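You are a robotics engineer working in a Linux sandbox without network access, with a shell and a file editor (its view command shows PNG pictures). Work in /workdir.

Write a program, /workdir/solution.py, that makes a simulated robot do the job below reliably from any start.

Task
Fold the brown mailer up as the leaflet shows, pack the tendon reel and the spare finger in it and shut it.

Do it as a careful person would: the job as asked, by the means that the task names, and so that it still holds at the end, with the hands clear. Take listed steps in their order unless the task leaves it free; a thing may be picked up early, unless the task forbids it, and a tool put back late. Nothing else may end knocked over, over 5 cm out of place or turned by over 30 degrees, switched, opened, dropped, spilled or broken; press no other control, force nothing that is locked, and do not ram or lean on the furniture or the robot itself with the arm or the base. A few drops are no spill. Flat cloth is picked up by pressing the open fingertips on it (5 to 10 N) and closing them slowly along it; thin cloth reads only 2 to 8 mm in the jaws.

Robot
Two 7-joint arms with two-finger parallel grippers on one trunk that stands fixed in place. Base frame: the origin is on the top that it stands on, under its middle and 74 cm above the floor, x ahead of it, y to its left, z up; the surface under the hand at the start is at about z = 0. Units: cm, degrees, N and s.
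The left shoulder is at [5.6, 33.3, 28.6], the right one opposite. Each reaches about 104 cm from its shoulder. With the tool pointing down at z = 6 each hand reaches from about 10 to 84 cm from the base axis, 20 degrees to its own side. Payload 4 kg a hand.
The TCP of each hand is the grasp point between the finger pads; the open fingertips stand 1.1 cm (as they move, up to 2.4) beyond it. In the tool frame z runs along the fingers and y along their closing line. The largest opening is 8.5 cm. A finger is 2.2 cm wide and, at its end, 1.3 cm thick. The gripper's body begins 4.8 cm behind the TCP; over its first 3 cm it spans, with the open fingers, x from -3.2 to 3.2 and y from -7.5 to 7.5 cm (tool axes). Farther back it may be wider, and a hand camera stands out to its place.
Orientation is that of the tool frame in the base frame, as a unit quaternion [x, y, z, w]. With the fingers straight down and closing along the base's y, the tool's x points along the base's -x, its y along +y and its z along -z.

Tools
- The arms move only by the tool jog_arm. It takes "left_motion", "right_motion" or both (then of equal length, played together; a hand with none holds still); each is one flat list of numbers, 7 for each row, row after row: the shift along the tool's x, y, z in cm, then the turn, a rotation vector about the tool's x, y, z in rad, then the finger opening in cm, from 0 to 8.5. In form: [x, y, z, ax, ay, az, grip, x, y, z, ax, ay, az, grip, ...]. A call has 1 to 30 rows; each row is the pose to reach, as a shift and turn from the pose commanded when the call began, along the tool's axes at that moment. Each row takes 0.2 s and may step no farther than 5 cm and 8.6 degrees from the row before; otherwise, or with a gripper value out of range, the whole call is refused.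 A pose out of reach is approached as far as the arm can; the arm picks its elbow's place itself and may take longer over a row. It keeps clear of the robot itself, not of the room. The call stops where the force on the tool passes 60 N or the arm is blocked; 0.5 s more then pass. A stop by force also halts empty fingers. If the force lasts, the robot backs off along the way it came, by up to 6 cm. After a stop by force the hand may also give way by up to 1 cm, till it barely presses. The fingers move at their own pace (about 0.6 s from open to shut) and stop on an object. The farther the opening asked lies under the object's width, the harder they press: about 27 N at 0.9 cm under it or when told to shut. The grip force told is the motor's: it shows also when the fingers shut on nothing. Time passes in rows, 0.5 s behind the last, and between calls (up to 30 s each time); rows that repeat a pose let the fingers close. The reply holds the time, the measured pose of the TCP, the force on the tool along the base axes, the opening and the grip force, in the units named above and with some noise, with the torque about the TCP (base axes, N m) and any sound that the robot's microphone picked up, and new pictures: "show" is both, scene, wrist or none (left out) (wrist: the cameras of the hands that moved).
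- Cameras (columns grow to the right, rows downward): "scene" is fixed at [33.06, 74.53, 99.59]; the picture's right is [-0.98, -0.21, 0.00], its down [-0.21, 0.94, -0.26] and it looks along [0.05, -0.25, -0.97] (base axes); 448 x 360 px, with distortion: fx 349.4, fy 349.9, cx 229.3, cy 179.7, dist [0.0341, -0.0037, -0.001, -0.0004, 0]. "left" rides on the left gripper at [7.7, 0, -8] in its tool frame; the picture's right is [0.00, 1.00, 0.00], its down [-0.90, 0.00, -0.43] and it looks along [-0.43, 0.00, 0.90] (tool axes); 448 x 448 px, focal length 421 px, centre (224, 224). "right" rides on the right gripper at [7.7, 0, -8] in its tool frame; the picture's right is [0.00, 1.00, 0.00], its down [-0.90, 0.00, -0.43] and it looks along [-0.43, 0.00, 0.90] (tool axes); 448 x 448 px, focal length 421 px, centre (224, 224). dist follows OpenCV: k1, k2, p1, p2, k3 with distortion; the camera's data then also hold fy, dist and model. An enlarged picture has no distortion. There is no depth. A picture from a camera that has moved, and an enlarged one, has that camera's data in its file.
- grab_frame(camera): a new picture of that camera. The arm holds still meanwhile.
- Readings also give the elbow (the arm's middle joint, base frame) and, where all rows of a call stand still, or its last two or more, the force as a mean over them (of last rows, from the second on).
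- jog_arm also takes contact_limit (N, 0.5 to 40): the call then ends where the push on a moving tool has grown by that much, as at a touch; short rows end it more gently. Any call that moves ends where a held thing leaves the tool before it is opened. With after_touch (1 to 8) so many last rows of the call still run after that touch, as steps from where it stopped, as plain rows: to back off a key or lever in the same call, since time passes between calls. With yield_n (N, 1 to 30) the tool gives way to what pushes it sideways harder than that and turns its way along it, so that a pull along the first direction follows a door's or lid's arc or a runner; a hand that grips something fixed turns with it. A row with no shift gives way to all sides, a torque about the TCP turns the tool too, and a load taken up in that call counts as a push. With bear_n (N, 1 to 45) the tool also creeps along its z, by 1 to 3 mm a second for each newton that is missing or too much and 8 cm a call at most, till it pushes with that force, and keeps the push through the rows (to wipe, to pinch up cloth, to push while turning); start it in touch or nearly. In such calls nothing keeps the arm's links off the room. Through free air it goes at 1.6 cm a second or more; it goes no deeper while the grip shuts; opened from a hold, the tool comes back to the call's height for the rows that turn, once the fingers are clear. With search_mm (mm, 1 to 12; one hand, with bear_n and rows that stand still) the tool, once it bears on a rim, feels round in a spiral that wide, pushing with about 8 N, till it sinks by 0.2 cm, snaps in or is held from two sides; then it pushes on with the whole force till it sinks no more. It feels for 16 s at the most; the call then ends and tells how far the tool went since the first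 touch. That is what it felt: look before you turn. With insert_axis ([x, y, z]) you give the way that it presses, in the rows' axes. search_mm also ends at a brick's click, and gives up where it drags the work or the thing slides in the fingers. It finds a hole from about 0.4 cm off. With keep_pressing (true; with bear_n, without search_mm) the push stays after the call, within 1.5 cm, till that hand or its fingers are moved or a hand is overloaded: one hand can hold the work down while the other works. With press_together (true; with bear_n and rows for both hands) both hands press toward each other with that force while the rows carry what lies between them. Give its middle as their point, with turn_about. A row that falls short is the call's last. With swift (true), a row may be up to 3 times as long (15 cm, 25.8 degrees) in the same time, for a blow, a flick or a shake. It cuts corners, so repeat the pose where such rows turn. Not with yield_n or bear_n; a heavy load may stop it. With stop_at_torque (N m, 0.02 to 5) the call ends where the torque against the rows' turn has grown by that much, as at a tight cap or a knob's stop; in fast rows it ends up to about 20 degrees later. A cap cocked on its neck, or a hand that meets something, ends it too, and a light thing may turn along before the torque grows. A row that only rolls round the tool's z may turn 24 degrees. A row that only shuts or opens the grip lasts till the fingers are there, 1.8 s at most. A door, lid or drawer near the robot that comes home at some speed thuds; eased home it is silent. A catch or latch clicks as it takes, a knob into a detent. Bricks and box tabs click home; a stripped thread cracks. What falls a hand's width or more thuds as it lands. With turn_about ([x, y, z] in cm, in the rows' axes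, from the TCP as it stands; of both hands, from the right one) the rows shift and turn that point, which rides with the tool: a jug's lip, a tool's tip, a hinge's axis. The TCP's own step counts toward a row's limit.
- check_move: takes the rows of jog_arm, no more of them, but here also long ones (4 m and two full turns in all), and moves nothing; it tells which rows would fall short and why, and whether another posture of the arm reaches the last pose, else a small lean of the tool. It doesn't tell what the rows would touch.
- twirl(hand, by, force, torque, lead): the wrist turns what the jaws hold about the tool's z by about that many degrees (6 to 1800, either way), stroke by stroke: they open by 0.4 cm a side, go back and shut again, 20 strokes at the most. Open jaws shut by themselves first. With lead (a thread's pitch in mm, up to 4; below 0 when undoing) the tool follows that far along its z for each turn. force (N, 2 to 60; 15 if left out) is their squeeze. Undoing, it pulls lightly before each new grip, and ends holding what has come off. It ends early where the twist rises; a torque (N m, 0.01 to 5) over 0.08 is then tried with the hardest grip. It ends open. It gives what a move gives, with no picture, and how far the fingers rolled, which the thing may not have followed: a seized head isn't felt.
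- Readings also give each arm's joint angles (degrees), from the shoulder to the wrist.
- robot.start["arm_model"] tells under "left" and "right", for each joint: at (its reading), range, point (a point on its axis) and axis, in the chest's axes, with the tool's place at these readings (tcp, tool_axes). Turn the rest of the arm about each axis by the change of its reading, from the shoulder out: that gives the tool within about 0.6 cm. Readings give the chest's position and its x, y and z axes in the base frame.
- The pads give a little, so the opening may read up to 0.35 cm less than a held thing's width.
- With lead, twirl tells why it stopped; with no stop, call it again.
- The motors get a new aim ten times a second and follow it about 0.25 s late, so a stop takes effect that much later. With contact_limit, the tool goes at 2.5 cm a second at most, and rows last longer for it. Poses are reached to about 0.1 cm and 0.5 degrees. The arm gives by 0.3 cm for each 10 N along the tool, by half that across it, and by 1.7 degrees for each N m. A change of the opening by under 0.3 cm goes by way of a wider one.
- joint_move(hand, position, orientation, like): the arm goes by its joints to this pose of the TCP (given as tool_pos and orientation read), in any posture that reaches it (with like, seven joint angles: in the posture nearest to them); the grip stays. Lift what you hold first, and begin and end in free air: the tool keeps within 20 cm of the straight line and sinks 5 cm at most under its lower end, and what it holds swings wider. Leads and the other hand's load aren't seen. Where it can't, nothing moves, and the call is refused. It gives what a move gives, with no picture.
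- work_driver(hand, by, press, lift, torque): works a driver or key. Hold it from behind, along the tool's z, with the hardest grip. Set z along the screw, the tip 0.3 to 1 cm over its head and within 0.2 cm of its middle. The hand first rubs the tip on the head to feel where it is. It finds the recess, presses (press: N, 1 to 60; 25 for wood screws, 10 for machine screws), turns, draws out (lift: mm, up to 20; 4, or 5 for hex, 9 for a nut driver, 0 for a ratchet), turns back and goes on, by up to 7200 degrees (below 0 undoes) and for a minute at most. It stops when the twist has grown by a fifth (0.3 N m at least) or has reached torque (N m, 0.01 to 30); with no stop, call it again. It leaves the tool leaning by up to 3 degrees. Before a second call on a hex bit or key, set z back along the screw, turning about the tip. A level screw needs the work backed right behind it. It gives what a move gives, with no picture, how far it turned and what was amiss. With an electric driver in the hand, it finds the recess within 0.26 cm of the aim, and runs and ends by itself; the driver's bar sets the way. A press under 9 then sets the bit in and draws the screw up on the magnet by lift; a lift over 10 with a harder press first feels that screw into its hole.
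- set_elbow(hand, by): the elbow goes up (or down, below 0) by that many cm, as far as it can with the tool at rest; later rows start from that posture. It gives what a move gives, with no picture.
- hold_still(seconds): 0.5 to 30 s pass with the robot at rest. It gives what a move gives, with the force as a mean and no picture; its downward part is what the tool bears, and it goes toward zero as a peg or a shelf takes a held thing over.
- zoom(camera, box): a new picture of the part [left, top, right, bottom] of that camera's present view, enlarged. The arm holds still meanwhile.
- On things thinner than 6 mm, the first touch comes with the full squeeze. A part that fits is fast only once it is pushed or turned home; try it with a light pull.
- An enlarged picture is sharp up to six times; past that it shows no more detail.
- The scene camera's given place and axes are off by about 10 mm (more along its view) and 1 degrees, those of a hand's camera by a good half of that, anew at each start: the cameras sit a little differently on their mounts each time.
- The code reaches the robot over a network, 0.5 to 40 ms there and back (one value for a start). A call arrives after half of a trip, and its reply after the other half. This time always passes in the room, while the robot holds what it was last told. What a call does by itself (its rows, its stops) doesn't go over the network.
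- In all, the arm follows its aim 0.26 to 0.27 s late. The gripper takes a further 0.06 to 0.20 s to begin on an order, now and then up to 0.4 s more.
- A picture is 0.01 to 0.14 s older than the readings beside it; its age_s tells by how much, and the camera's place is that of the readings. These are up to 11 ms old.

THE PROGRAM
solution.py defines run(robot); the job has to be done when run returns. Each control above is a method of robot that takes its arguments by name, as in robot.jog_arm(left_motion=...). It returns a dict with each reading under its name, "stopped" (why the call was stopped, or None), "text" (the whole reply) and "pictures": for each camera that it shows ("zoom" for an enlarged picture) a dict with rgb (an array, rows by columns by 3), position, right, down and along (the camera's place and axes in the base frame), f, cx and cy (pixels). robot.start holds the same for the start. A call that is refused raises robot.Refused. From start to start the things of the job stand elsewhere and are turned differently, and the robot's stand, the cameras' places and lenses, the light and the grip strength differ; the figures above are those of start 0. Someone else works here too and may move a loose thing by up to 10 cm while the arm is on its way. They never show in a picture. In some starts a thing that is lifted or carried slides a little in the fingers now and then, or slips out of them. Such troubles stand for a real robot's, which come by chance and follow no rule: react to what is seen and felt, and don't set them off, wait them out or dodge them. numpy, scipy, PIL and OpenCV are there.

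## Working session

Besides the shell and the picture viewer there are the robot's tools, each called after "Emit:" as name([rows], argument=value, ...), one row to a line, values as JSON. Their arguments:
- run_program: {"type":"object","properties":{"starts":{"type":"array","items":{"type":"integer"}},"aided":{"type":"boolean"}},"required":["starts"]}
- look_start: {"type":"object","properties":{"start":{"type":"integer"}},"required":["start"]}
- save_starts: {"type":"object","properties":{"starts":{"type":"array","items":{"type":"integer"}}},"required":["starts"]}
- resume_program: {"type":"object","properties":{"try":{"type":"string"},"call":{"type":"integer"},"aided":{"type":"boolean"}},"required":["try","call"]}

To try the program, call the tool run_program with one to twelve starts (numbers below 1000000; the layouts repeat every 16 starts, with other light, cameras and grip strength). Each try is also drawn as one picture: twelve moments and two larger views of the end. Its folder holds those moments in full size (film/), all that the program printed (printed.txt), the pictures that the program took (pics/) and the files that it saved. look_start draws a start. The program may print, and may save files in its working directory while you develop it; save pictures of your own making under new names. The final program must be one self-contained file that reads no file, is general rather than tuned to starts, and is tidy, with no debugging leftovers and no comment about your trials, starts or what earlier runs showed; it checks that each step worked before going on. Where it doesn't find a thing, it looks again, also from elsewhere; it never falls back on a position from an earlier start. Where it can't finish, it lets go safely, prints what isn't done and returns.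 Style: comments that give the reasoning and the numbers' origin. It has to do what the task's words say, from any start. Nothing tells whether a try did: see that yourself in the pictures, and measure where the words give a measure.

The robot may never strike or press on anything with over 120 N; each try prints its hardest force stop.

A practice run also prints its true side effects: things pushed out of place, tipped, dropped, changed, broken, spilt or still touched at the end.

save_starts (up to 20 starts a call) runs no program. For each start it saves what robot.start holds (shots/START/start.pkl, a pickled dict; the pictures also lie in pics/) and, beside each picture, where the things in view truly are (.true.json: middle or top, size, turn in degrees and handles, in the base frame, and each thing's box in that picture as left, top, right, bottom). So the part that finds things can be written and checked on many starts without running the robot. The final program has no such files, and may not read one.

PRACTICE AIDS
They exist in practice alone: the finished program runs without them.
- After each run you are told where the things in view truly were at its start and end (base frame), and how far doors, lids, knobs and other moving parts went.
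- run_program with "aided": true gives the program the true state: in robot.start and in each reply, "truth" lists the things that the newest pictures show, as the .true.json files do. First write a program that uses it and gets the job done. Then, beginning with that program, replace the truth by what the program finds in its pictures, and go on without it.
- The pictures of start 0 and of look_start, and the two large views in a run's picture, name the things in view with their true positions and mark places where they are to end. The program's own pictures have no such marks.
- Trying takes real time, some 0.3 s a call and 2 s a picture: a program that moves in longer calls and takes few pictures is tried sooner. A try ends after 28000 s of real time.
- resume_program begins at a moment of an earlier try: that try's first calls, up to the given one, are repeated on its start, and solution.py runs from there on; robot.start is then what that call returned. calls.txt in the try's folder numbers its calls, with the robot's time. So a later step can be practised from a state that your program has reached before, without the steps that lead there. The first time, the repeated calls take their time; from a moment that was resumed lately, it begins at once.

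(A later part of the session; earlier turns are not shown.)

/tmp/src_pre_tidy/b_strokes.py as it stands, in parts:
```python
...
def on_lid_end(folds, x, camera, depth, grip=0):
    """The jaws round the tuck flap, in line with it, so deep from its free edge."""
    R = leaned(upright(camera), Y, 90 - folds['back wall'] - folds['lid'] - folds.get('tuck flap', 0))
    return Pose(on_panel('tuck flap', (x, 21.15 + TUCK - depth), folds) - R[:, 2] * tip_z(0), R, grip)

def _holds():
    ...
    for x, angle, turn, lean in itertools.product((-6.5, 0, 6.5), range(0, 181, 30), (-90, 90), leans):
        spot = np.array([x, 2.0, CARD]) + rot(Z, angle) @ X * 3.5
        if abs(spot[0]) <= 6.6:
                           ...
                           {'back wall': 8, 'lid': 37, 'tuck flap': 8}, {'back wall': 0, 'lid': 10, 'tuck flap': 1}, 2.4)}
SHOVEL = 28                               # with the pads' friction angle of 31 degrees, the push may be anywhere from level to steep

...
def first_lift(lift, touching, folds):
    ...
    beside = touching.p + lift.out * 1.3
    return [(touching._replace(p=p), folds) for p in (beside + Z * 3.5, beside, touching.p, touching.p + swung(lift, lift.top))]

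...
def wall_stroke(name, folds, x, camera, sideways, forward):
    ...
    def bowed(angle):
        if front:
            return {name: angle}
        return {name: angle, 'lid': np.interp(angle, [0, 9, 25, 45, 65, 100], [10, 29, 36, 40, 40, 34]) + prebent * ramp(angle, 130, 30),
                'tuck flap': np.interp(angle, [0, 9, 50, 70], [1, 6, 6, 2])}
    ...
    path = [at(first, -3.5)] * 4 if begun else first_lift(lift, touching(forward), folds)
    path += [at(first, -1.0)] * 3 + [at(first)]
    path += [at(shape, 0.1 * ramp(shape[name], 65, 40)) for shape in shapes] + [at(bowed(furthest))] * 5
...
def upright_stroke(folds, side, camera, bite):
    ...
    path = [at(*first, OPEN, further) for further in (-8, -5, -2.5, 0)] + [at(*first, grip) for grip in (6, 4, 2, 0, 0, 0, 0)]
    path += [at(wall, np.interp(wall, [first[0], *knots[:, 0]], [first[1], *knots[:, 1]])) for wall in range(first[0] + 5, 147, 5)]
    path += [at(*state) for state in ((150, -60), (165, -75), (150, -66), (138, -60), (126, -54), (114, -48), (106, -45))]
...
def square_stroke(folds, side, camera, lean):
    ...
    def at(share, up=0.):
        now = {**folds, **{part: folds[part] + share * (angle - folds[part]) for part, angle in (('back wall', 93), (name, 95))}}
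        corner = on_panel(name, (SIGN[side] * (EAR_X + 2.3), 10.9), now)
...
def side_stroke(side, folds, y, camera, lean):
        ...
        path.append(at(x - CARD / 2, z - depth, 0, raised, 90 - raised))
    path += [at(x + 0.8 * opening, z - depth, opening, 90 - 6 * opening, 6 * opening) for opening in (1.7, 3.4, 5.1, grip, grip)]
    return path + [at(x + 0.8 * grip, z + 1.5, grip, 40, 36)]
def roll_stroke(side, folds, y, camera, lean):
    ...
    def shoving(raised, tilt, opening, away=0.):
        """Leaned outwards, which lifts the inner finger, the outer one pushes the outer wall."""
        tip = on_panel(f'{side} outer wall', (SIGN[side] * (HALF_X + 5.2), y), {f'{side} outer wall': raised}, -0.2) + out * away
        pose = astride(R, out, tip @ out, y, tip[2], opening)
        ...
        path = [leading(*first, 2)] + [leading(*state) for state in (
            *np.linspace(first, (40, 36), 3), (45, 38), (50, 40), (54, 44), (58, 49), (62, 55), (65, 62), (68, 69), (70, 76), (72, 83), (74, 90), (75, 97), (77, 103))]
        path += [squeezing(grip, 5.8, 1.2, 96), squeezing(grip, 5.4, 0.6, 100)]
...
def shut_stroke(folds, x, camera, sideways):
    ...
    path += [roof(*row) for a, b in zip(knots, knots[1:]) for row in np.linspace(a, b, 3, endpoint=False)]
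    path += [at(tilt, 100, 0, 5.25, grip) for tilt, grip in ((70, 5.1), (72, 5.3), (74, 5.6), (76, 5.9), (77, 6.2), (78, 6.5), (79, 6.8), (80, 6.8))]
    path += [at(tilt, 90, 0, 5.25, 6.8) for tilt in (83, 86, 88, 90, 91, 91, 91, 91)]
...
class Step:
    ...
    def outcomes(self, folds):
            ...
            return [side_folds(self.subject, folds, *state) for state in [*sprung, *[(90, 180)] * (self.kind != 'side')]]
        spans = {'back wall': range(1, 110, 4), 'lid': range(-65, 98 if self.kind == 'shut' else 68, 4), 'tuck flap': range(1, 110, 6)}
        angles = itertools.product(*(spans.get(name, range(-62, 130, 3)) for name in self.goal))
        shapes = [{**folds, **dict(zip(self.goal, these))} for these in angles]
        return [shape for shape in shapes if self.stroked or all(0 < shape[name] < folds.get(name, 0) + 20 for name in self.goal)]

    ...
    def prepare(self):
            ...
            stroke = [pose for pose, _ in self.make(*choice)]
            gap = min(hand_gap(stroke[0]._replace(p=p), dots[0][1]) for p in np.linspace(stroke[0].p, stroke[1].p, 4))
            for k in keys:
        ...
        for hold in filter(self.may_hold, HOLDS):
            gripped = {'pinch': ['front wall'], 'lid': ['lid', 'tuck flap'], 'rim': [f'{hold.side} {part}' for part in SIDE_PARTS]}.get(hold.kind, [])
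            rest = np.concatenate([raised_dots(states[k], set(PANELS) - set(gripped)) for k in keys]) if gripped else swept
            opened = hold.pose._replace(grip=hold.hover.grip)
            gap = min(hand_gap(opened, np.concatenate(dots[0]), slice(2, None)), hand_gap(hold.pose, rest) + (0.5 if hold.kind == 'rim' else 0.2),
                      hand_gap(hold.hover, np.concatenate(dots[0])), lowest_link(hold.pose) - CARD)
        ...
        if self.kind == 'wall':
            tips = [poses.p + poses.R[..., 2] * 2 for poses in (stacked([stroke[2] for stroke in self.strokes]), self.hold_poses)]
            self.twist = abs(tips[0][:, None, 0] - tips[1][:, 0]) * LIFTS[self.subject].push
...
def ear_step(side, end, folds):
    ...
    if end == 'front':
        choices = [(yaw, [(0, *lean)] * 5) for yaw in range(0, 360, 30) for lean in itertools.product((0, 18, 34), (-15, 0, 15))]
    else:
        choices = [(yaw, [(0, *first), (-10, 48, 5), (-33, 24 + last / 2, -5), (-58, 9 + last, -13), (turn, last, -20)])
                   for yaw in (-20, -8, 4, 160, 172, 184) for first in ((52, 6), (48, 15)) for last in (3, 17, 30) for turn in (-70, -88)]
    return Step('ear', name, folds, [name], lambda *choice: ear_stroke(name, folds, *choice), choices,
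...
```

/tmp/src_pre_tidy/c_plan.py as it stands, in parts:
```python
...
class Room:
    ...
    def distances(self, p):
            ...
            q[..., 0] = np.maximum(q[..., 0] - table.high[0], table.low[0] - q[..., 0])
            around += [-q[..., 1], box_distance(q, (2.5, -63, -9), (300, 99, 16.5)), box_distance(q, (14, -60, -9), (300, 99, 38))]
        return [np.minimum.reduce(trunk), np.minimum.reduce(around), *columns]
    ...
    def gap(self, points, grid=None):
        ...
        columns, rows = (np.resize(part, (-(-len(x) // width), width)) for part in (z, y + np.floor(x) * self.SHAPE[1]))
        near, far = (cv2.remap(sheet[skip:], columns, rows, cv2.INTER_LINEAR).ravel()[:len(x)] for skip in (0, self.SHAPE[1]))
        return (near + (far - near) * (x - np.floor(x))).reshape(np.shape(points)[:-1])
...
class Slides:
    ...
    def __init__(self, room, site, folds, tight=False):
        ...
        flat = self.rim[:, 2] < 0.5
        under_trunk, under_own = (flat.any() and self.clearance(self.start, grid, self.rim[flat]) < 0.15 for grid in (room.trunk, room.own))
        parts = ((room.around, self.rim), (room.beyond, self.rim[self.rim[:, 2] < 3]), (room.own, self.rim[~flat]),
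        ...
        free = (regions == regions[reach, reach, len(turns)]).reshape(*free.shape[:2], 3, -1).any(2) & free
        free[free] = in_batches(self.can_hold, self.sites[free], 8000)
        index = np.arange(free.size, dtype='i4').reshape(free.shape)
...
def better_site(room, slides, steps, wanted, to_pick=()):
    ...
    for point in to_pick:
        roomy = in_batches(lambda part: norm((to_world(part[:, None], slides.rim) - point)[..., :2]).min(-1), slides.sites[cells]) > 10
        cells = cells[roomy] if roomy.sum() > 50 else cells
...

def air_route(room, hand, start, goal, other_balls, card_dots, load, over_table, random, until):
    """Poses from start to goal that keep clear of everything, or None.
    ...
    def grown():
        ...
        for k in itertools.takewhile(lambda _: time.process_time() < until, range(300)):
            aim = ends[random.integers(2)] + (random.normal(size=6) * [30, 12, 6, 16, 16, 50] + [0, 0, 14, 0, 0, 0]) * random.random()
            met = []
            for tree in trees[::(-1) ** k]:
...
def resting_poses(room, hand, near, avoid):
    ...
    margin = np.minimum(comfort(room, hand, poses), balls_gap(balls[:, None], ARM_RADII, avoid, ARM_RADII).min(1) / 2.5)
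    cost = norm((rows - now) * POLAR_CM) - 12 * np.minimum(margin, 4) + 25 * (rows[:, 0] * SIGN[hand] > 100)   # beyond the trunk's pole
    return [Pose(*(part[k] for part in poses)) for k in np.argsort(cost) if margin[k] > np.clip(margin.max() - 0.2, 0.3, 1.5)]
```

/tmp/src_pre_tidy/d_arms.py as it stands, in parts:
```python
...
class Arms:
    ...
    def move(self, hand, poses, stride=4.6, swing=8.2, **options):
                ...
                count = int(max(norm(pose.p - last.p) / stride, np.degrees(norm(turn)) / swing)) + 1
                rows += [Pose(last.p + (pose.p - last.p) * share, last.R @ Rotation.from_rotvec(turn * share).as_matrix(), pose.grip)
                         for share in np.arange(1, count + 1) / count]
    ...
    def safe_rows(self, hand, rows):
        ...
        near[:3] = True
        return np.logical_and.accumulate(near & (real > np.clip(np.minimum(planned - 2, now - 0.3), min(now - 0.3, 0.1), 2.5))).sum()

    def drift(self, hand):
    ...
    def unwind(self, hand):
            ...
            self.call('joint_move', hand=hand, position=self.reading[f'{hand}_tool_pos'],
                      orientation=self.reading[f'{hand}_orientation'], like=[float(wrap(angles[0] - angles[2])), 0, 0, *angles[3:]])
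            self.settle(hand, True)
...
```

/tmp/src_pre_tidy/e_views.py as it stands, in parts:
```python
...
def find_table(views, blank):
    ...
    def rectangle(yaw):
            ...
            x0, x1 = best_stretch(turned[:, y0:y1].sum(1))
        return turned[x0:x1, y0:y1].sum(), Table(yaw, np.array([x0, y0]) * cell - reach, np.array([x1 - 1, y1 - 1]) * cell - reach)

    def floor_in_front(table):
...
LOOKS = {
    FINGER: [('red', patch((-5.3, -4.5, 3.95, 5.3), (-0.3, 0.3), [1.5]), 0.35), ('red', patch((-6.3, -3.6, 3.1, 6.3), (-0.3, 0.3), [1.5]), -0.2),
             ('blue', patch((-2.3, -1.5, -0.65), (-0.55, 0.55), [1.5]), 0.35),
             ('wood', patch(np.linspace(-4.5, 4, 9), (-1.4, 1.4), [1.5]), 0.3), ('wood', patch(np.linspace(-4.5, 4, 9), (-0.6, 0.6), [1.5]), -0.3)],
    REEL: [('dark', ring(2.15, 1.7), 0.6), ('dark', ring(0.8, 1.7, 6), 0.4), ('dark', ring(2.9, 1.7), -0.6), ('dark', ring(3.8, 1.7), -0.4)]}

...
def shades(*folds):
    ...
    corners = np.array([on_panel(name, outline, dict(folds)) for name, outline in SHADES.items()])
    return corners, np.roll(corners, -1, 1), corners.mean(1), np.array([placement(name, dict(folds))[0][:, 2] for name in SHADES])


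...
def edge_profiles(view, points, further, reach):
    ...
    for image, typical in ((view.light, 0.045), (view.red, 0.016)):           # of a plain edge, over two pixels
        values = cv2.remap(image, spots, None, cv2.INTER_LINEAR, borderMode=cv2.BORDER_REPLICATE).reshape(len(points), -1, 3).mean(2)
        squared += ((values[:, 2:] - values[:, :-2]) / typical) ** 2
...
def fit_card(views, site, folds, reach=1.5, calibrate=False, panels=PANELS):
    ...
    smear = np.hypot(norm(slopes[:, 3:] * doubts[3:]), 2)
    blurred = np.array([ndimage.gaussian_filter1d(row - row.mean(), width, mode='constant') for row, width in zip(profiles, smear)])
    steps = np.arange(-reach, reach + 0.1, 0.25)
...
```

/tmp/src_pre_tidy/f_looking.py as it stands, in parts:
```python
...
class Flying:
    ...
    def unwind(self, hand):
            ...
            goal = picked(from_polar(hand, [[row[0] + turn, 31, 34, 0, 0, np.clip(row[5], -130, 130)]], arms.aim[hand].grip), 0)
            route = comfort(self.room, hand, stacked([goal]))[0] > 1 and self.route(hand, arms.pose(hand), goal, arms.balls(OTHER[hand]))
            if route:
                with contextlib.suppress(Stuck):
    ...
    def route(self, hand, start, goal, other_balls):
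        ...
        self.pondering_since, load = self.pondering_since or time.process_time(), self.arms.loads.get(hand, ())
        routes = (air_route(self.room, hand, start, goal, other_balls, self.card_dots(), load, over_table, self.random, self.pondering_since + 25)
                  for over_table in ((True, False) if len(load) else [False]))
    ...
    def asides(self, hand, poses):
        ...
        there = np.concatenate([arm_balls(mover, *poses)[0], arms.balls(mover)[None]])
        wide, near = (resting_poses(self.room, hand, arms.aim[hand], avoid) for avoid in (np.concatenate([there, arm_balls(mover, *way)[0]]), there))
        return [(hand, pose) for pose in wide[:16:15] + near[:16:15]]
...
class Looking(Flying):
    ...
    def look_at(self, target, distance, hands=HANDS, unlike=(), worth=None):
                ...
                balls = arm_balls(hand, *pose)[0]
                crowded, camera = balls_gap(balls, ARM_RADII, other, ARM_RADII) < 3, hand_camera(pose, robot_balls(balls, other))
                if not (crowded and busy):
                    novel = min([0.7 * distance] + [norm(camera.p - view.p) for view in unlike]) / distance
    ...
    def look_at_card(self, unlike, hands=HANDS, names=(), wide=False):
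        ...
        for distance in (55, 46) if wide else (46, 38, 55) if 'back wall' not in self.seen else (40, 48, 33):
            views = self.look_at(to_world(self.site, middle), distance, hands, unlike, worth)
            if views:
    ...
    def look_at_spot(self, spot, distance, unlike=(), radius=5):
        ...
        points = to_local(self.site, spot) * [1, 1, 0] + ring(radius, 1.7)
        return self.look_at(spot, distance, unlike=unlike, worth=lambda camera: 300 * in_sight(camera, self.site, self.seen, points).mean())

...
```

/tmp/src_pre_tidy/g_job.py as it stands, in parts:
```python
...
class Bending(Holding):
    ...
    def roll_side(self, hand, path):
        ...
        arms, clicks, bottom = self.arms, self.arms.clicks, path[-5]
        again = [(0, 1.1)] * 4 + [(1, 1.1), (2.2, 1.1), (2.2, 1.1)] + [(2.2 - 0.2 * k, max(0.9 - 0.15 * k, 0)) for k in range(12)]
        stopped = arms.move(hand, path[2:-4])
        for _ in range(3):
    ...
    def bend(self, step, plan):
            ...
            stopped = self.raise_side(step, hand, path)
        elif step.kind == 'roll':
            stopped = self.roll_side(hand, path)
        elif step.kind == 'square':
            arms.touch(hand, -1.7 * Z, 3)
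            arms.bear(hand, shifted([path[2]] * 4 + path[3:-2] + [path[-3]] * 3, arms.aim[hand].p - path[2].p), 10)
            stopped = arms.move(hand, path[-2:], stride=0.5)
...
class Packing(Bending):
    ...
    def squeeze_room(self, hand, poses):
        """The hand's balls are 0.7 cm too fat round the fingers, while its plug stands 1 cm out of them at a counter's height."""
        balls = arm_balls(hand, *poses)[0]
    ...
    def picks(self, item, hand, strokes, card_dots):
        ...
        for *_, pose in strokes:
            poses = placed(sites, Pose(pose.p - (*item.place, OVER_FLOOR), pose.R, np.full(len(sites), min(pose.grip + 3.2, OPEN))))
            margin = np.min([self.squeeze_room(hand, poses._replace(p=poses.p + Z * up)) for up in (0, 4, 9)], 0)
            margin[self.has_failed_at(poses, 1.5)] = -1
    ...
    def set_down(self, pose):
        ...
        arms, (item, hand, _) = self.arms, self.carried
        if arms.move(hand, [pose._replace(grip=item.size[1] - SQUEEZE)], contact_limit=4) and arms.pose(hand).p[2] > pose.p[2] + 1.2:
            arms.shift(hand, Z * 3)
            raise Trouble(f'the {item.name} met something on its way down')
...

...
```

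```bash
cd /workdir; cat > /tmp/e7.py <<'EOF'
exec(open('/workdir/dev/ed.py').read())
def brk(f, line_has, at, indent):
    """break the one line containing line_has before `at`"""
    p='/workdir/src/'+f; L=open(p).read().split('\n')
    ks=[i for i,l in enumerate(L) if line_has in l]; assert len(ks)==1,(f,line_has,ks)
    l=L[ks[0]]; assert l.count(at)==1,(l,at,l.count(at)); i=l.index(at)
    if isinstance(indent,str): assert l.count(indent)>=1,(l,indent); indent=l.index(indent)+len(indent)
    L[ks[0]:ks[0]+1]=[l[:i].rstrip(), ' '*indent+l[i:]]
    open(p,'w').write('\n'.join(L))
B='b_strokes.py'
sub('src/'+B,"SHOVEL = 28                               # with the pads' friction angle of 31 degrees, the push may be anywhere from level to steep",
    "SHOVEL = 28                               # with the pads' friction angle of 31 degrees, the push may be level or steep")
brk(B,"return {name: angle, 'lid': np.interp(angle","'lid': np.interp",'return {')
brk(B,"path += [at(wall, np.interp(wall, [first[0]","for wall in",'path += [')
brk(B,"now = {**folds, **{part: folds[part] + share","for part, angle in",'**folds, **{')
brk(B,"path += [at(x + 0.8 * opening","for opening in",'path += [')
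brk(B,"tip = on_panel(f'{side} outer wall', (SIGN[side] * (HALF_X + 5.2)","{f'{side} outer wall': raised}",'on_panel(')
brk(B,"*np.linspace(first, (40, 36), 3)","(65, 62)",12)
brk(B,"path += [at(tilt, 100, 0, 5.25, grip)","for tilt, grip",'path += [')
brk(B,"spans = {'back wall': range(1, 110, 4)","'tuck flap'",'spans = {')
brk(B,"return [shape for shape in shapes if self.stroked","if self.stroked",'return [')
brk(B,"gripped = {'pinch'","'rim'",'gripped = {')
brk(B,"gap = min(hand_gap(opened","hand_gap(hold.pose, rest)",'gap = min(')
brk(B,"tips = [poses.p + poses.R[..., 2] * 2","for poses in",'tips = [')
brk(B,"choices = [(yaw, [(0, *lean)] * 5)","for lean in",'choices = [')
brk(B,"for yaw in (-20, -8, 4, 160, 172, 184)","for last in",19)
C='c_plan.py'
brk(C,"around += [-q[..., 1], box_distance(q, (2.5","box_distance(q, (14",'around += [')
brk(C,"under_trunk, under_own = (","for grid in",'under_own = (')
brk(C,"roomy = in_batches(","slides.sites[cells]) > 10",'in_batches(')
sub('src/'+C,"""            aim = ends[random.integers(2)] + (random.normal(size=6) * [30, 12, 6, 16, 16, 50] + [0, 0, 14, 0, 0, 0]) * random.random()
""","""            end, scatter = ends[random.integers(2)], random.normal(size=6) * [30, 12, 6, 16, 16, 50]
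            aim = end + (scatter + [0, 0, 14, 0, 0, 0]) * random.random()
""")
sub('src/'+C,"""    cost = norm((rows - now) * POLAR_CM) - 12 * np.minimum(margin, 4) + 25 * (rows[:, 0] * SIGN[hand] > 100)   # beyond the trunk's pole
""","""    beyond_pole = rows[:, 0] * SIGN[hand] > 100                   # that of the trunk
    cost = norm((rows - now) * POLAR_CM) - 12 * np.minimum(margin, 4) + 25 * beyond_pole
""")
D='d_arms.py'
brk(D,"rows += [Pose(last.p + (pose.p - last.p) * share","last.R @ Rotation",'rows += [Pose(')
sub('src/'+D,"""        return np.logical_and.accumulate(near & (real > np.clip(np.minimum(planned - 2, now - 0.3), min(now - 0.3, 0.1), 2.5))).sum()
""","""        least = np.clip(np.minimum(planned - 2, now - 0.3), min(now - 0.3, 0.1), 2.5)
        return np.logical_and.accumulate(near & (real > least)).sum()
""")
brk(D,"orientation=self.reading[f'{hand}_orientation'], like=","like=",22)
E='e_views.py'
sub('src/'+E,"""        return turned[x0:x1, y0:y1].sum(), Table(yaw, np.array([x0, y0]) * cell - reach, np.array([x1 - 1, y1 - 1]) * cell - reach)
""","""        low, high = np.array([[x0, y0], [x1 - 1, y1 - 1]]) * cell - reach
        return turned[x0:x1, y0:y1].sum(), Table(yaw, low, high)
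""")
brk(E,"FINGER: [('red', patch((-5.3","('red', patch((-6.3",'FINGER: [')
brk(E,"('wood', patch(np.linspace(-4.5, 4, 9), (-1.4","('wood', patch(np.linspace(-4.5, 4, 9), (-0.6",13)
brk(E,"REEL: [('dark', ring(2.15","('dark', ring(2.9",'REEL: [')
sub('src/'+E,"""    return corners, np.roll(corners, -1, 1), corners.mean(1), np.array([placement(name, dict(folds))[0][:, 2] for name in SHADES])
""","""    normals = np.array([placement(name, dict(folds))[0][:, 2] for name in SHADES])
    return corners, np.roll(corners, -1, 1), corners.mean(1), normals
""")
brk(E,"values = cv2.remap(image, spots","borderMode",'cv2.remap(')
brk(E,"blurred = np.array([ndimage.gaussian_filter1d","for row, width",'np.array([')
F='f_looking.py'
sub('src/'+F,"""            route = comfort(self.room, hand, stacked([goal]))[0] > 1 and self.route(hand, arms.pose(hand), goal, arms.balls(OTHER[hand]))
""","""            route = (comfort(self.room, hand, stacked([goal]))[0] > 1
                     and self.route(hand, arms.pose(hand), goal, arms.balls(OTHER[hand])))
""")
brk(F,"routes = (air_route(self.room","self.random,",'air_route(')
brk(F,"wide, near = (resting_poses(","for avoid in",'near = (')
sub('src/'+F,"""                crowded, camera = balls_gap(balls, ARM_RADII, other, ARM_RADII) < 3, hand_camera(pose, robot_balls(balls, other))
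""","""                crowded = balls_gap(balls, ARM_RADII, other, ARM_RADII) < 3
                camera = hand_camera(pose, robot_balls(balls, other))
""")
brk(F,"return self.look_at(spot, distance, unlike=unlike, worth=lambda camera: 300","worth=",'self.look_at(')
G='g_job.py'
sub('src/'+G,"""        again = [(0, 1.1)] * 4 + [(1, 1.1), (2.2, 1.1), (2.2, 1.1)] + [(2.2 - 0.2 * k, max(0.9 - 0.15 * k, 0)) for k in range(12)]
""","""        again = [(0, 1.1)] * 4 + [(1, 1.1), (2.2, 1.1), (2.2, 1.1)]               # height and opening
        again += [(2.2 - 0.2 * k, max(0.9 - 0.15 * k, 0)) for k in range(12)]
""")
sub('src/'+G,'''"""The hand's balls are 0.7 cm too fat round the fingers, while its plug stands 1 cm out of them at a counter's height."""''',
    '''"""The hand's balls are 0.7 cm too fat round the fingers; its plug stands 1 cm out of them at a counter's height."""''')
sub('src/'+G,"""            poses = placed(sites, Pose(pose.p - (*item.place, OVER_FLOOR), pose.R, np.full(len(sites), min(pose.grip + 3.2, OPEN))))
""","""            grips = np.full(len(sites), min(pose.grip + 3.2, OPEN))
            poses = placed(sites, Pose(pose.p - (*item.place, OVER_FLOOR), pose.R, grips))
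""")
sub('src/'+G,"""        if arms.move(hand, [pose._replace(grip=item.size[1] - SQUEEZE)], contact_limit=4) and arms.pose(hand).p[2] > pose.p[2] + 1.2:
""","""        touched = arms.move(hand, [pose._replace(grip=item.size[1] - SQUEEZE)], contact_limit=4)
        if touched and arms.pose(hand).p[2] > pose.p[2] + 1.2:
""")
brk(G,"openness = min(self.room.gap(end[None]","norm((card",'min(')
brk(G,"merit = (np.interp(away, [0, 9, 22]","+ np.interp(comfort",'merit = (')
sub('src/'+G,"""                 + np.minimum(poses.p[:, 0], 15) + np.minimum(norm((sites - SHOULDER[OTHER[hand]])[:, :2]), 30))   # not behind the trunk, nor under the other arm
""","""                 + np.minimum(poses.p[:, 0], 15)                                          # not behind the trunk
                 + np.minimum(norm((sites - SHOULDER[OTHER[hand]])[:, :2]), 30))          # nor under the other arm
""")
sub('src/'+G,"""            if self.reposition(these, wanted, True) or (self.lying and self.clear_the_way(these, wanted) and self.reposition(these, wanted, True)):
                return
""","""            if self.reposition(these, wanted, True):
                return
            if self.lying and self.clear_the_way(these, wanted) and self.reposition(these, wanted, True):
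                return
""")
sub('src/'+G,"""                step.limit = {hand: np.minimum([3 * margin for _, margin in self.picks(step.subject, hand, step.prepare().strokes, card_dots)], 3)
                              for hand in HANDS}
""","""                picks = {hand: self.picks(step.subject, hand, step.prepare().strokes, card_dots) for hand in HANDS}
                step.limit = {hand: np.minimum([3 * margin for _, margin in picks[hand]], 3) for hand in HANDS}
""")
sub('src/'+G,"""        if step.kind == 'roll' and self.seen[f'{step.subject} outer wall'] < 20 and self.seen[f'{step.subject} inner wall'] < 14:
            try_once(side_step(step.subject, 'side', step.before))
""","""        if step.kind == 'roll':
            outer, inner = (self.seen[f'{step.subject} {wall} wall'] for wall in ('outer', 'inner'))
            if outer < 20 and inner < 14:                         # the side has sunk back too far to be led up
                try_once(side_step(step.subject, 'side', step.before))
""")
EOF
python /tmp/e7.py && ./build && awk 'length>128{print FILENAME":"FNR": "$0}' src/*.py; sed -n 346,352p src/b_strokes.py; cat /tmp/m109.txt; grep -E "==|CRASH|Trace|PRINT" /tmp/mock/109/log.txt | cut -c1-150
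```

```text
src/b_strokes.py:351:     path += [squeezing(*row) for row in ((grip, 4.7, 0.3, 110), (grip, 4.0, 0.3, 119), (4.2, 3.4, 0.3, 128), (3.4, 3.0, 0.3, 140),
        path += [squeezing(grip, 5.8, 1.2, 96), squeezing(grip, 5.4, 0.6, 100)]
    else:                                                         # rolled before: its inner wall offers no face to push on
        path = [shoving(risen, 32, 7.4, 1.2)] + [shoving(raised, 32, 7.4) for raised in np.linspace(risen, 90, 8)]
        path += [shoving(90, tilt, grip + tilt * 0.08) for tilt in (26, 20, 14, 7, 0)]
    path.insert(0, (backed_off(path[0][0], 4), path[0][1]))
    path += [squeezing(*row) for row in ((grip, 4.7, 0.3, 110), (grip, 4.0, 0.3, 119), (4.2, 3.4, 0.3, 128), (3.4, 3.0, 0.3, 140),
                                         (2.6, 3.0, 0.3, 150), (1.8, 3.0, 0.2, 162), (1.2, 3.0, 0.1, 172), (0.6, 3.0, 0, 180))]
   0s c-1 == 1 raise the back wall [1s] [ 27.7 -37.6 -44.2]
  99s c40 == 2 set the back wall upright [12s] [  42.5  -34.  -233.8]
 149s c57 == 3 fold in the left back ear [14s] [  42.5  -34.1 -234.1]
 210s c83 == 4 fold in the left front ear [27s] [  24.6  -16.2 -236.2]
 228s c89 == 5 fold in the right back ear [28s] [  24.5  -15.7 -234.6]
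 289s c120 == 6 fold in the right front ear [78s] [ 30.7 -21.3 -72.5]
 313s c129 == 7 raise the right side [80s] [ 30.8 -21.6 -72.6]
 336s c138 == 8 roll in and lock the right side [80s] [ 30.7 -20.9 -73.3]
 394s c162 == 9 raise the left side [90s] [ 33.2 -27.3 -41. ]
 431s c177 == 10 roll in and lock the left side [91s] [ 33.5 -27.5 -40.9]
 449s c184 == 11 pack the tendon reel [91s] [ 33.3 -27.4 -39.5]
 495s c201 == 12 pack the spare finger [93s] [ 33.3 -27.4 -39.5]
 536s c218 == 13 bend the left lid wing [95s] [ 33.3 -27.4 -39.5]
```

```bash
cd /workdir; cat > /tmp/e8.py <<'EOF'
exec(open('/workdir/dev/ed.py').read())
sub('src/b_strokes.py',"""    path += [squeezing(*row) for row in ((grip, 4.7, 0.3, 110), (grip, 4.0, 0.3, 119), (4.2, 3.4, 0.3, 128), (3.4, 3.0, 0.3, 140),
                                         (2.6, 3.0, 0.3, 150), (1.8, 3.0, 0.2, 162), (1.2, 3.0, 0.1, 172), (0.6, 3.0, 0, 180))]
""","""    path += [squeezing(*row) for row in (
        (grip, 4.7, 0.3, 110), (grip, 4.0, 0.3, 119), (4.2, 3.4, 0.3, 128), (3.4, 3.0, 0.3, 140),
        (2.6, 3.0, 0.3, 150), (1.8, 3.0, 0.2, 162), (1.2, 3.0, 0.1, 172), (0.6, 3.0, 0, 180))]
""")
EOF
python /tmp/e8.py && ./build; sed -n 350,358p src/b_strokes.py
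python - <<'EOF'
import ast,glob,os
for f in sorted(glob.glob('/workdir/src/*.py')):
    a=ast.parse(open(f).read()); b=ast.parse(open('/tmp/src_pre_tidy/'+os.path.basename(f)).read())
    def funcs(t):
        d={}
        for n in t.body:
            if isinstance(n,ast.ClassDef):
                for m in n.body: d[n.name+'.'+getattr(m,'name',ast.dump(m)[:30])]=ast.dump(m)
            else: d[getattr(n,'name',ast.unparse(n)[:30])]=ast.dump(n)
        return d
    A,B=funcs(a),funcs(b)
    print(os.path.basename(f),[k for k in A if A[k]!=B.get(k)])
EOF
sleep 20; cat /tmp/m109.txt; pkill -f dev/mock.py; (timeout 100 python dev/mock.py 101 /workdir/runs/081_start101/state7.pkl)
```

```text
    path.insert(0, (backed_off(path[0][0], 4), path[0][1]))
    path += [squeezing(*row) for row in (
        (grip, 4.7, 0.3, 110), (grip, 4.0, 0.3, 119), (4.2, 3.4, 0.3, 128), (3.4, 3.0, 0.3, 140),
        (2.6, 3.0, 0.3, 150), (1.8, 3.0, 0.2, 162), (1.2, 3.0, 0.1, 172), (0.6, 3.0, 0, 180))]
    # The tab rides on the base until it is over its slot.  The shut jaws slide down towards it and drag it in.
    bottom = 1.7 + abs(lean) / 40
    path += [squeezing(0, height, 0, 180) for height in (3.0, 3.0, *np.linspace(3.0, bottom, 9))]
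    opened = squeezing(3.0, bottom + 0.2, 1.08, 180)
    return path + [opened] * 3 + [(backed_off(opened[0], 8), opened[1])]
a_core.py []
b_strokes.py []
c_plan.py ['air_route', 'resting_poses']
d_arms.py ['Arms.safe_rows']
e_views.py ['find_table', 'shades']
f_looking.py ['Looking.look_at']
g_job.py ['Bending.roll_side', 'Packing.squeeze_room', 'Packing.picks', 'Packing.set_down', 'Job.make_room', 'Job.rate_picks', 'Job.mend']
The mailer is folded, packed and shut.
109    118s cpu, sim 694s, calls 282 367 MB
The mailer is folded, packed and shut.
101    52s cpu, sim 432s, calls 181 367 MB
```

Emit:
run_program(starts=[125,117,124,126,112,114,122,127,123,120,121,118])

```text
start 125: the program ran to its end; ended at 1686 s after 681 calls; force stops 0; side effects: none; picture: runs/082_start125/film.png
truly, at the start (base frame, cm): brown mailer middle [12.4, 10.9, 0.1], turned -80.0 degrees; tendon reel middle [18.9, 32.5, 0.9], turned -85.0 degrees; brown mailer inside top [12.8, 11.0, 0.3], turned -80.0 degrees; spare finger middle [33.0, 35.0, 1.0], turned -45.0 degrees; leaflet middle [49.2, 5.1, 13.3], turned -93.0 degrees; lid middle [15.0, 62.0, 27.4], turned -90.0 degrees; silica gel jar middle [15.0, 62.0, 21.9], turned -90.0 degrees; brown mailer right lid wing middle [30.1, 3.8, 0.1], turned to 0.0 degrees (shut 90.0, open 0.0); brown mailer tuck flap middle [35.9, 14.9, 0.1], turned to -0.0 degrees (shut 90.0, open 0.0); brown mailer right back ear middle [22.1, 1.8, 0.1], turned to 0.0 degrees (shut 90.0, open 0.0); brown mailer lid middle [28.4, 13.6, 0.1], turned to -0.0 degrees (shut 90.0, open 0.0); brown mailer left lid wing middle [26.8, 23.4, 0.1], turned to 0.0 degrees (shut 90.0, open 0.0); brown mailer back wall middle [20.5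, 12.3, 0.1], turned to -0.0 degrees (shut 90.0, open 0.0); brown mailer right wall top middle [15.0, -3.9, 0.1], turned to -0.0 degrees (shut 90.0, open 0.0); brown mailer right outer wall middle [14.4, -0.7, 0.1], turned to -0.0 degrees (shut 90.0, open 0.0); brown mailer right inner wall middle [15.5, -7.1, 0.1], turned to -0.0 degrees (shut 90.0, open 0.0)
truly, at the end (base frame, cm): brown mailer right wall top middle [11.2, 2.5, 6.2], turned to 83.9 degrees (shut 90.0, open 0.0); brown mailer left wall top middle [23.0, 14.6, 6.2], turned to 92.2 degrees (shut 90.0, open 0.0); brown mailer lid middle [17.1, 8.5, 6.0], turned to 91.2 degrees (shut 90.0, open 0.0); brown mailer back wall middle [20.7, 5.0, 3.2], turned to 91.3 degrees (shut 90.0, open 0.0); brown mailer left lid wing middle [22.4, 13.9, 3.7], turned to 95.0 degrees (shut 90.0, open 0.0); brown mailer right lid wing middle [11.9, 3.1, 3.7], turned to 95.6 degrees (shut 90.0, open 0.0); brown mailer left inner wall middle [22.7, 14.3, 3.2], turned to 87.2 degrees (shut 90.0, open 0.0); brown mailer right inner wall middle [11.4, 2.7, 3.3], turned to 95.3 degrees (shut 90.0, open 0.0); brown mailer left outer wall middle [23.2, 14.8, 3.2], turned to 89.6 degrees (shut 90.0, open 0.0); brown mailer right outer wall middle [11.0, 2.3, 3.2], turned to 89.6 degrees (shut 90.0, open 0.0); brown mailer front wall middle [13.4, 12.2, 3.1], turned to 88.7 degrees (shut 90.0, open 0.0); brown mailer tuck flap middle [13.6, 12.0, 3.1], turned to 88.4 degrees (shut 90.0, open 0.0); leaflet middle [52.9, 5.9, 13.3], turned -84.0 degrees; brown mailer left front ear middle [20.9, 16.6, 3.0], turned to 89.4 degrees (shut 90.0, open 0.0)
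truly, parts that move: brown mailer right lid wing turns from 90 (shut) to 0 (open) degrees: 0 at the start, -3.7 to 172 on the way, 95.6 at the end; brown mailer tuck flap turns from 90 (shut) to 0 (open) degrees: -0 at the start, -1.9 to 121.6 on the way, 88.4 at the end; brown mailer right back ear turns from 90 (shut) to 0 (open) degrees: 0 at the start, -80.3 to 123.5 on the way, 89.5 at the end; brown mailer lid turns from 90 (shut) to 0 (open) degrees: -0 at the start, -78.1 to 91.3 on the way, 91.2 at the end; brown mailer left lid wing turns from 90 (shut) to 0 (open) degrees: 0 at the start, 0 to 172 on the way, 95 at the end; brown mailer back wall turns from 90 (shut) to 0 (open) degrees: -0 at the start, -0.2 to 142.4 on the way, 91.3 at the end; brown mailer right wall top turns from 90 (shut) to 0 (open) degrees: -0 at the start, -0.9 to 85.8 on the way, 83.9 at the end; brown mailer right outer wall turns from 90 (shut) to 0 (open) degrees: -0 at the start, -0.6 to 90 on the way, 89.6 at the end
The mailer is folded, packed and shut.

start 117: the program ran to its end; ended at 1257 s after 532 calls; force stops 0; side effects: none; picture: runs/082_start117/film.png
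truly, at the start (base frame, cm): brown mailer middle [28.1, 37.4, 0.1], turned 152.0 degrees; tendon reel middle [47.4, 46.3, 0.9], turned 112.0 degrees; spare finger middle [35.7, 58.2, 1.0], turned -154.0 degrees; leaflet middle [45.4, 5.0, 13.3], turned -139.0 degrees; silica gel jar middle [61.5, 68.6, 21.9], turned -135.0 degrees; brown mailer left lid wing middle [29.3, 18.4, 0.1], turned to 0.0 degrees (shut 90.0, open 0.0); brown mailer left back ear middle [33.8, 25.3, 0.1], turned to 0.0 degrees (shut 90.0, open 0.0); desiccant pot middle [68.6, 78.5, 17.8], turned -135.0 degrees; brown mailer tuck flap middle [17.0, 16.3, 0.1], turned to -0.0 degrees (shut 90.0, open 0.0); brown mailer lid middle [20.6, 23.0, 0.1], turned to -0.0 degrees (shut 90.0, open 0.0); brown mailer left inner wall middle [44.3, 28.8, 0.1], turned to -0.0 degrees (shut 90.0, open 0.0); brown mailer left wall top middle [41.4, 30.3, 0.1], turned to -0.0 degrees (shut 90.0, open 0.0); brown mailer left outer wall middle [38.5, 31.9, 0.1], turned to -0.0 degrees (shut 90.0, open 0.0); brown mailer back wall middle [24.3, 30.1, 0.1], turned to -0.0 degrees (shut 90.0, open 0.0); brown mailer front wall middle [31.9, 44.5, 0.1], turned to 0.0 degrees (shut 90.0, open 0.0); brown mailer right front ear middle [22.4, 49.4, 0.1], turned to -0.0 degrees (shut 90.0, open 0.0)
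truly, at the end (base frame, cm): brown mailer middle [34.1, 35.5, 0.1], turned 55.0 degrees; leaflet middle [45.4, 5.0, 13.3], turned -139.0 degrees; brown mailer left wall top middle [29.2, 28.6, 6.2], turned to 87.8 degrees (shut 90.0, open 0.0); brown mailer left front ear middle [31.8, 26.8, 3.2], turned to 89.4 degrees (shut 90.0, open 0.0); brown mailer right wall top middle [39.0, 42.4, 6.2], turned to 84.8 degrees (shut 90.0, open 0.0); brown mailer lid middle [34.1, 35.5, 6.0], turned to 91.2 degrees (shut 90.0, open 0.0); brown mailer left lid wing middle [29.7, 29.4, 3.7], turned to 96.1 degrees (shut 90.0, open 0.0); brown mailer front wall middle [38.5, 32.4, 3.1], turned to 83.5 degrees (shut 90.0, open 0.0); brown mailer left outer wall middle [29.0, 28.4, 3.2], turned to 89.5 degrees (shut 90.0, open 0.0); brown mailer left inner wall middle [29.4, 28.9, 3.3], turned to 91.5 degrees (shut 90.0, open 0.0); brown mailer tuck flap middle [38.1, 32.7, 3.0], turned to 88.2 degrees (shut 90.0, open 0.0); brown mailer right front ear middle [41.6, 40.6, 3.2], turned to 89.4 degrees (shut 90.0, open 0.0); brown mailer right lid wing middle [38.4, 41.7, 3.7], turned to 96.0 degrees (shut 90.0, open 0.0); brown mailer right inner wall middle [38.8, 42.1, 3.3], turned to 94.4 degrees (shut 90.0, open 0.0); brown mailer right outer wall middle [39.1, 42.6, 3.2], turned to 89.6 degrees (shut 90.0, open 0.0); brown mailer back wall middle [29.9, 38.4, 3.2], turned to 91.3 degrees (shut 90.0, open 0.0)
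truly, parts that move: brown mailer left lid wing turns from 90 (shut) to 0 (open) degrees: 0 at the start, -2 to 172 on the way, 96.1 at the end; brown mailer left back ear turns from 90 (shut) to 0 (open) degrees: 0 at the start, -80.3 to 128.4 on the way, 89.5 at the end; brown mailer tuck flap turns from 90 (shut) to 0 (open) degrees: -0 at the start, -2.3 to 114.8 on the way, 88.2 at the end; brown mailer lid turns from 90 (shut) to 0 (open) degrees: -0 at the start, -78 to 91.3 on the way, 91.2 at the end; brown mailer left inner wall turns from 90 (shut) to 0 (open) degrees: -0 at the start, -0 to 107.2 on the way, 91.5 at the end; brown mailer left wall top turns from 90 (shut) to 0 (open) degrees: -0 at the start, -0.9 to 90.9 on the way, 87.8 at the end; brown mailer left outer wall turns from 90 (shut) to 0 (open) degrees: -0 at the start, -0.2 to 90.4 on the way, 89.5 at the end; brown mailer back wall turns from 90 (shut) to 0 (open) degrees: -0 at the start, -0.2 to 142.4 on the way, 91.3 at the end
The mailer is folded, packed and shut.

start 124: the program ran to its end; ended at 373 s after 205 calls; force stops 0; side effects: none; picture: runs/082_start124/film.png
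truly, at the start (base frame, cm): brown mailer middle [17.5, 20.1, 0.1], turned -76.0 degrees; tendon reel middle [40.1, 41.9, 0.9], turned -162.0 degrees; brown mailer inside top [17.9, 20.2, 0.3], turned -76.0 degrees; spare finger middle [27.2, 47.2, 1.0], turned -86.0 degrees; lid middle [54.4, 61.5, 27.4], turned -135.0 degrees; silica gel jar middle [54.4, 61.5, 21.9], turned -135.0 degrees; leaflet middle [47.7, 7.7, 13.3], turned -130.0 degrees; brown mailer right lid wing middle [35.7, 14.5, 0.1], turned to 0.0 degrees (shut 90.0, open 0.0); brown mailer right back ear middle [27.9, 11.8, 0.1], turned to 0.0 degrees (shut 90.0, open 0.0); brown mailer right inner wall middle [22.1, 2.4, 0.1], turned to -0.0 degrees (shut 90.0, open 0.0); brown mailer right wall top middle [21.3, 5.5, 0.1], turned to -0.0 degrees (shut 90.0, open 0.0); brown mailer right outer wall middle [20.5, 8.7, 0.1], turned to -0.0 degrees (shut 90.0, open 0.0); brown mailer lid middle [33.2, 24.1, 0.1], turned to -0.0 degrees (shut 90.0, open 0.0); brown mailer back wall middle [25.4, 22.1, 0.1], turned to -0.0 degrees (shut 90.0, open 0.0); brown mailer tuck flap middle [40.6, 26.0, 0.1], turned to -0.0 degrees (shut 90.0, open 0.0); brown mailer left lid wing middle [30.8, 33.8, 0.1], turned to 0.0 degrees (shut 90.0, open 0.0)
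truly, at the end (base frame, cm): brown mailer middle [23.7, 29.0, 0.1], turned -69.0 degrees; brown mailer inside top [24.1, 29.2, 0.3], turned -69.0 degrees; leaflet middle [47.7, 7.7, 13.3], turned -130.0 degrees; brown mailer right inner wall middle [30.3, 12.0, 0.1], turned to -0.0 degrees (shut 90.0, open 0.0); brown mailer right wall top middle [29.1, 15.0, 0.1], turned to 0.0 degrees (shut 90.0, open 0.0); brown mailer right outer wall middle [28.0, 18.1, 0.1], turned to -0.0 degrees (shut 90.0, open 0.0); brown mailer right back ear middle [35.0, 22.0, 0.1], turned to 0.0 degrees (shut 90.0, open 0.0); brown mailer right front ear middle [20.1, 16.2, 0.1], turned to 0.0 degrees (shut 90.0, open 0.0); brown mailer front wall middle [16.2, 26.1, 0.1], turned to 0.0 degrees (shut 90.0, open 0.0); brown mailer right lid wing middle [42.5, 25.6, 0.1], turned to 0.0 degrees (shut 90.0, open 0.0); brown mailer back wall middle [31.4, 32.0, 0.1], turned to 0.0 degrees (shut 90.0, open 0.0); brown mailer left front ear middle [12.5, 36.1, 0.1], turned to 0.0 degrees (shut 90.0, open 0.0); brown mailer left outer wall middle [19.5, 40.0, 0.1], turned to 0.0 degrees (shut 90.0, open 0.0); brown mailer lid middle [38.8, 34.8, 0.1], turned to -0.0 degrees (shut 90.0, open 0.0); brown mailer left wall top middle [18.3, 43.1, 0.1], turned to 0.0 degrees (shut 90.0, open 0.0); brown mailer left back ear middle [27.4, 41.9, 0.1], turned to 0.0 degrees (shut 90.0, open 0.0)
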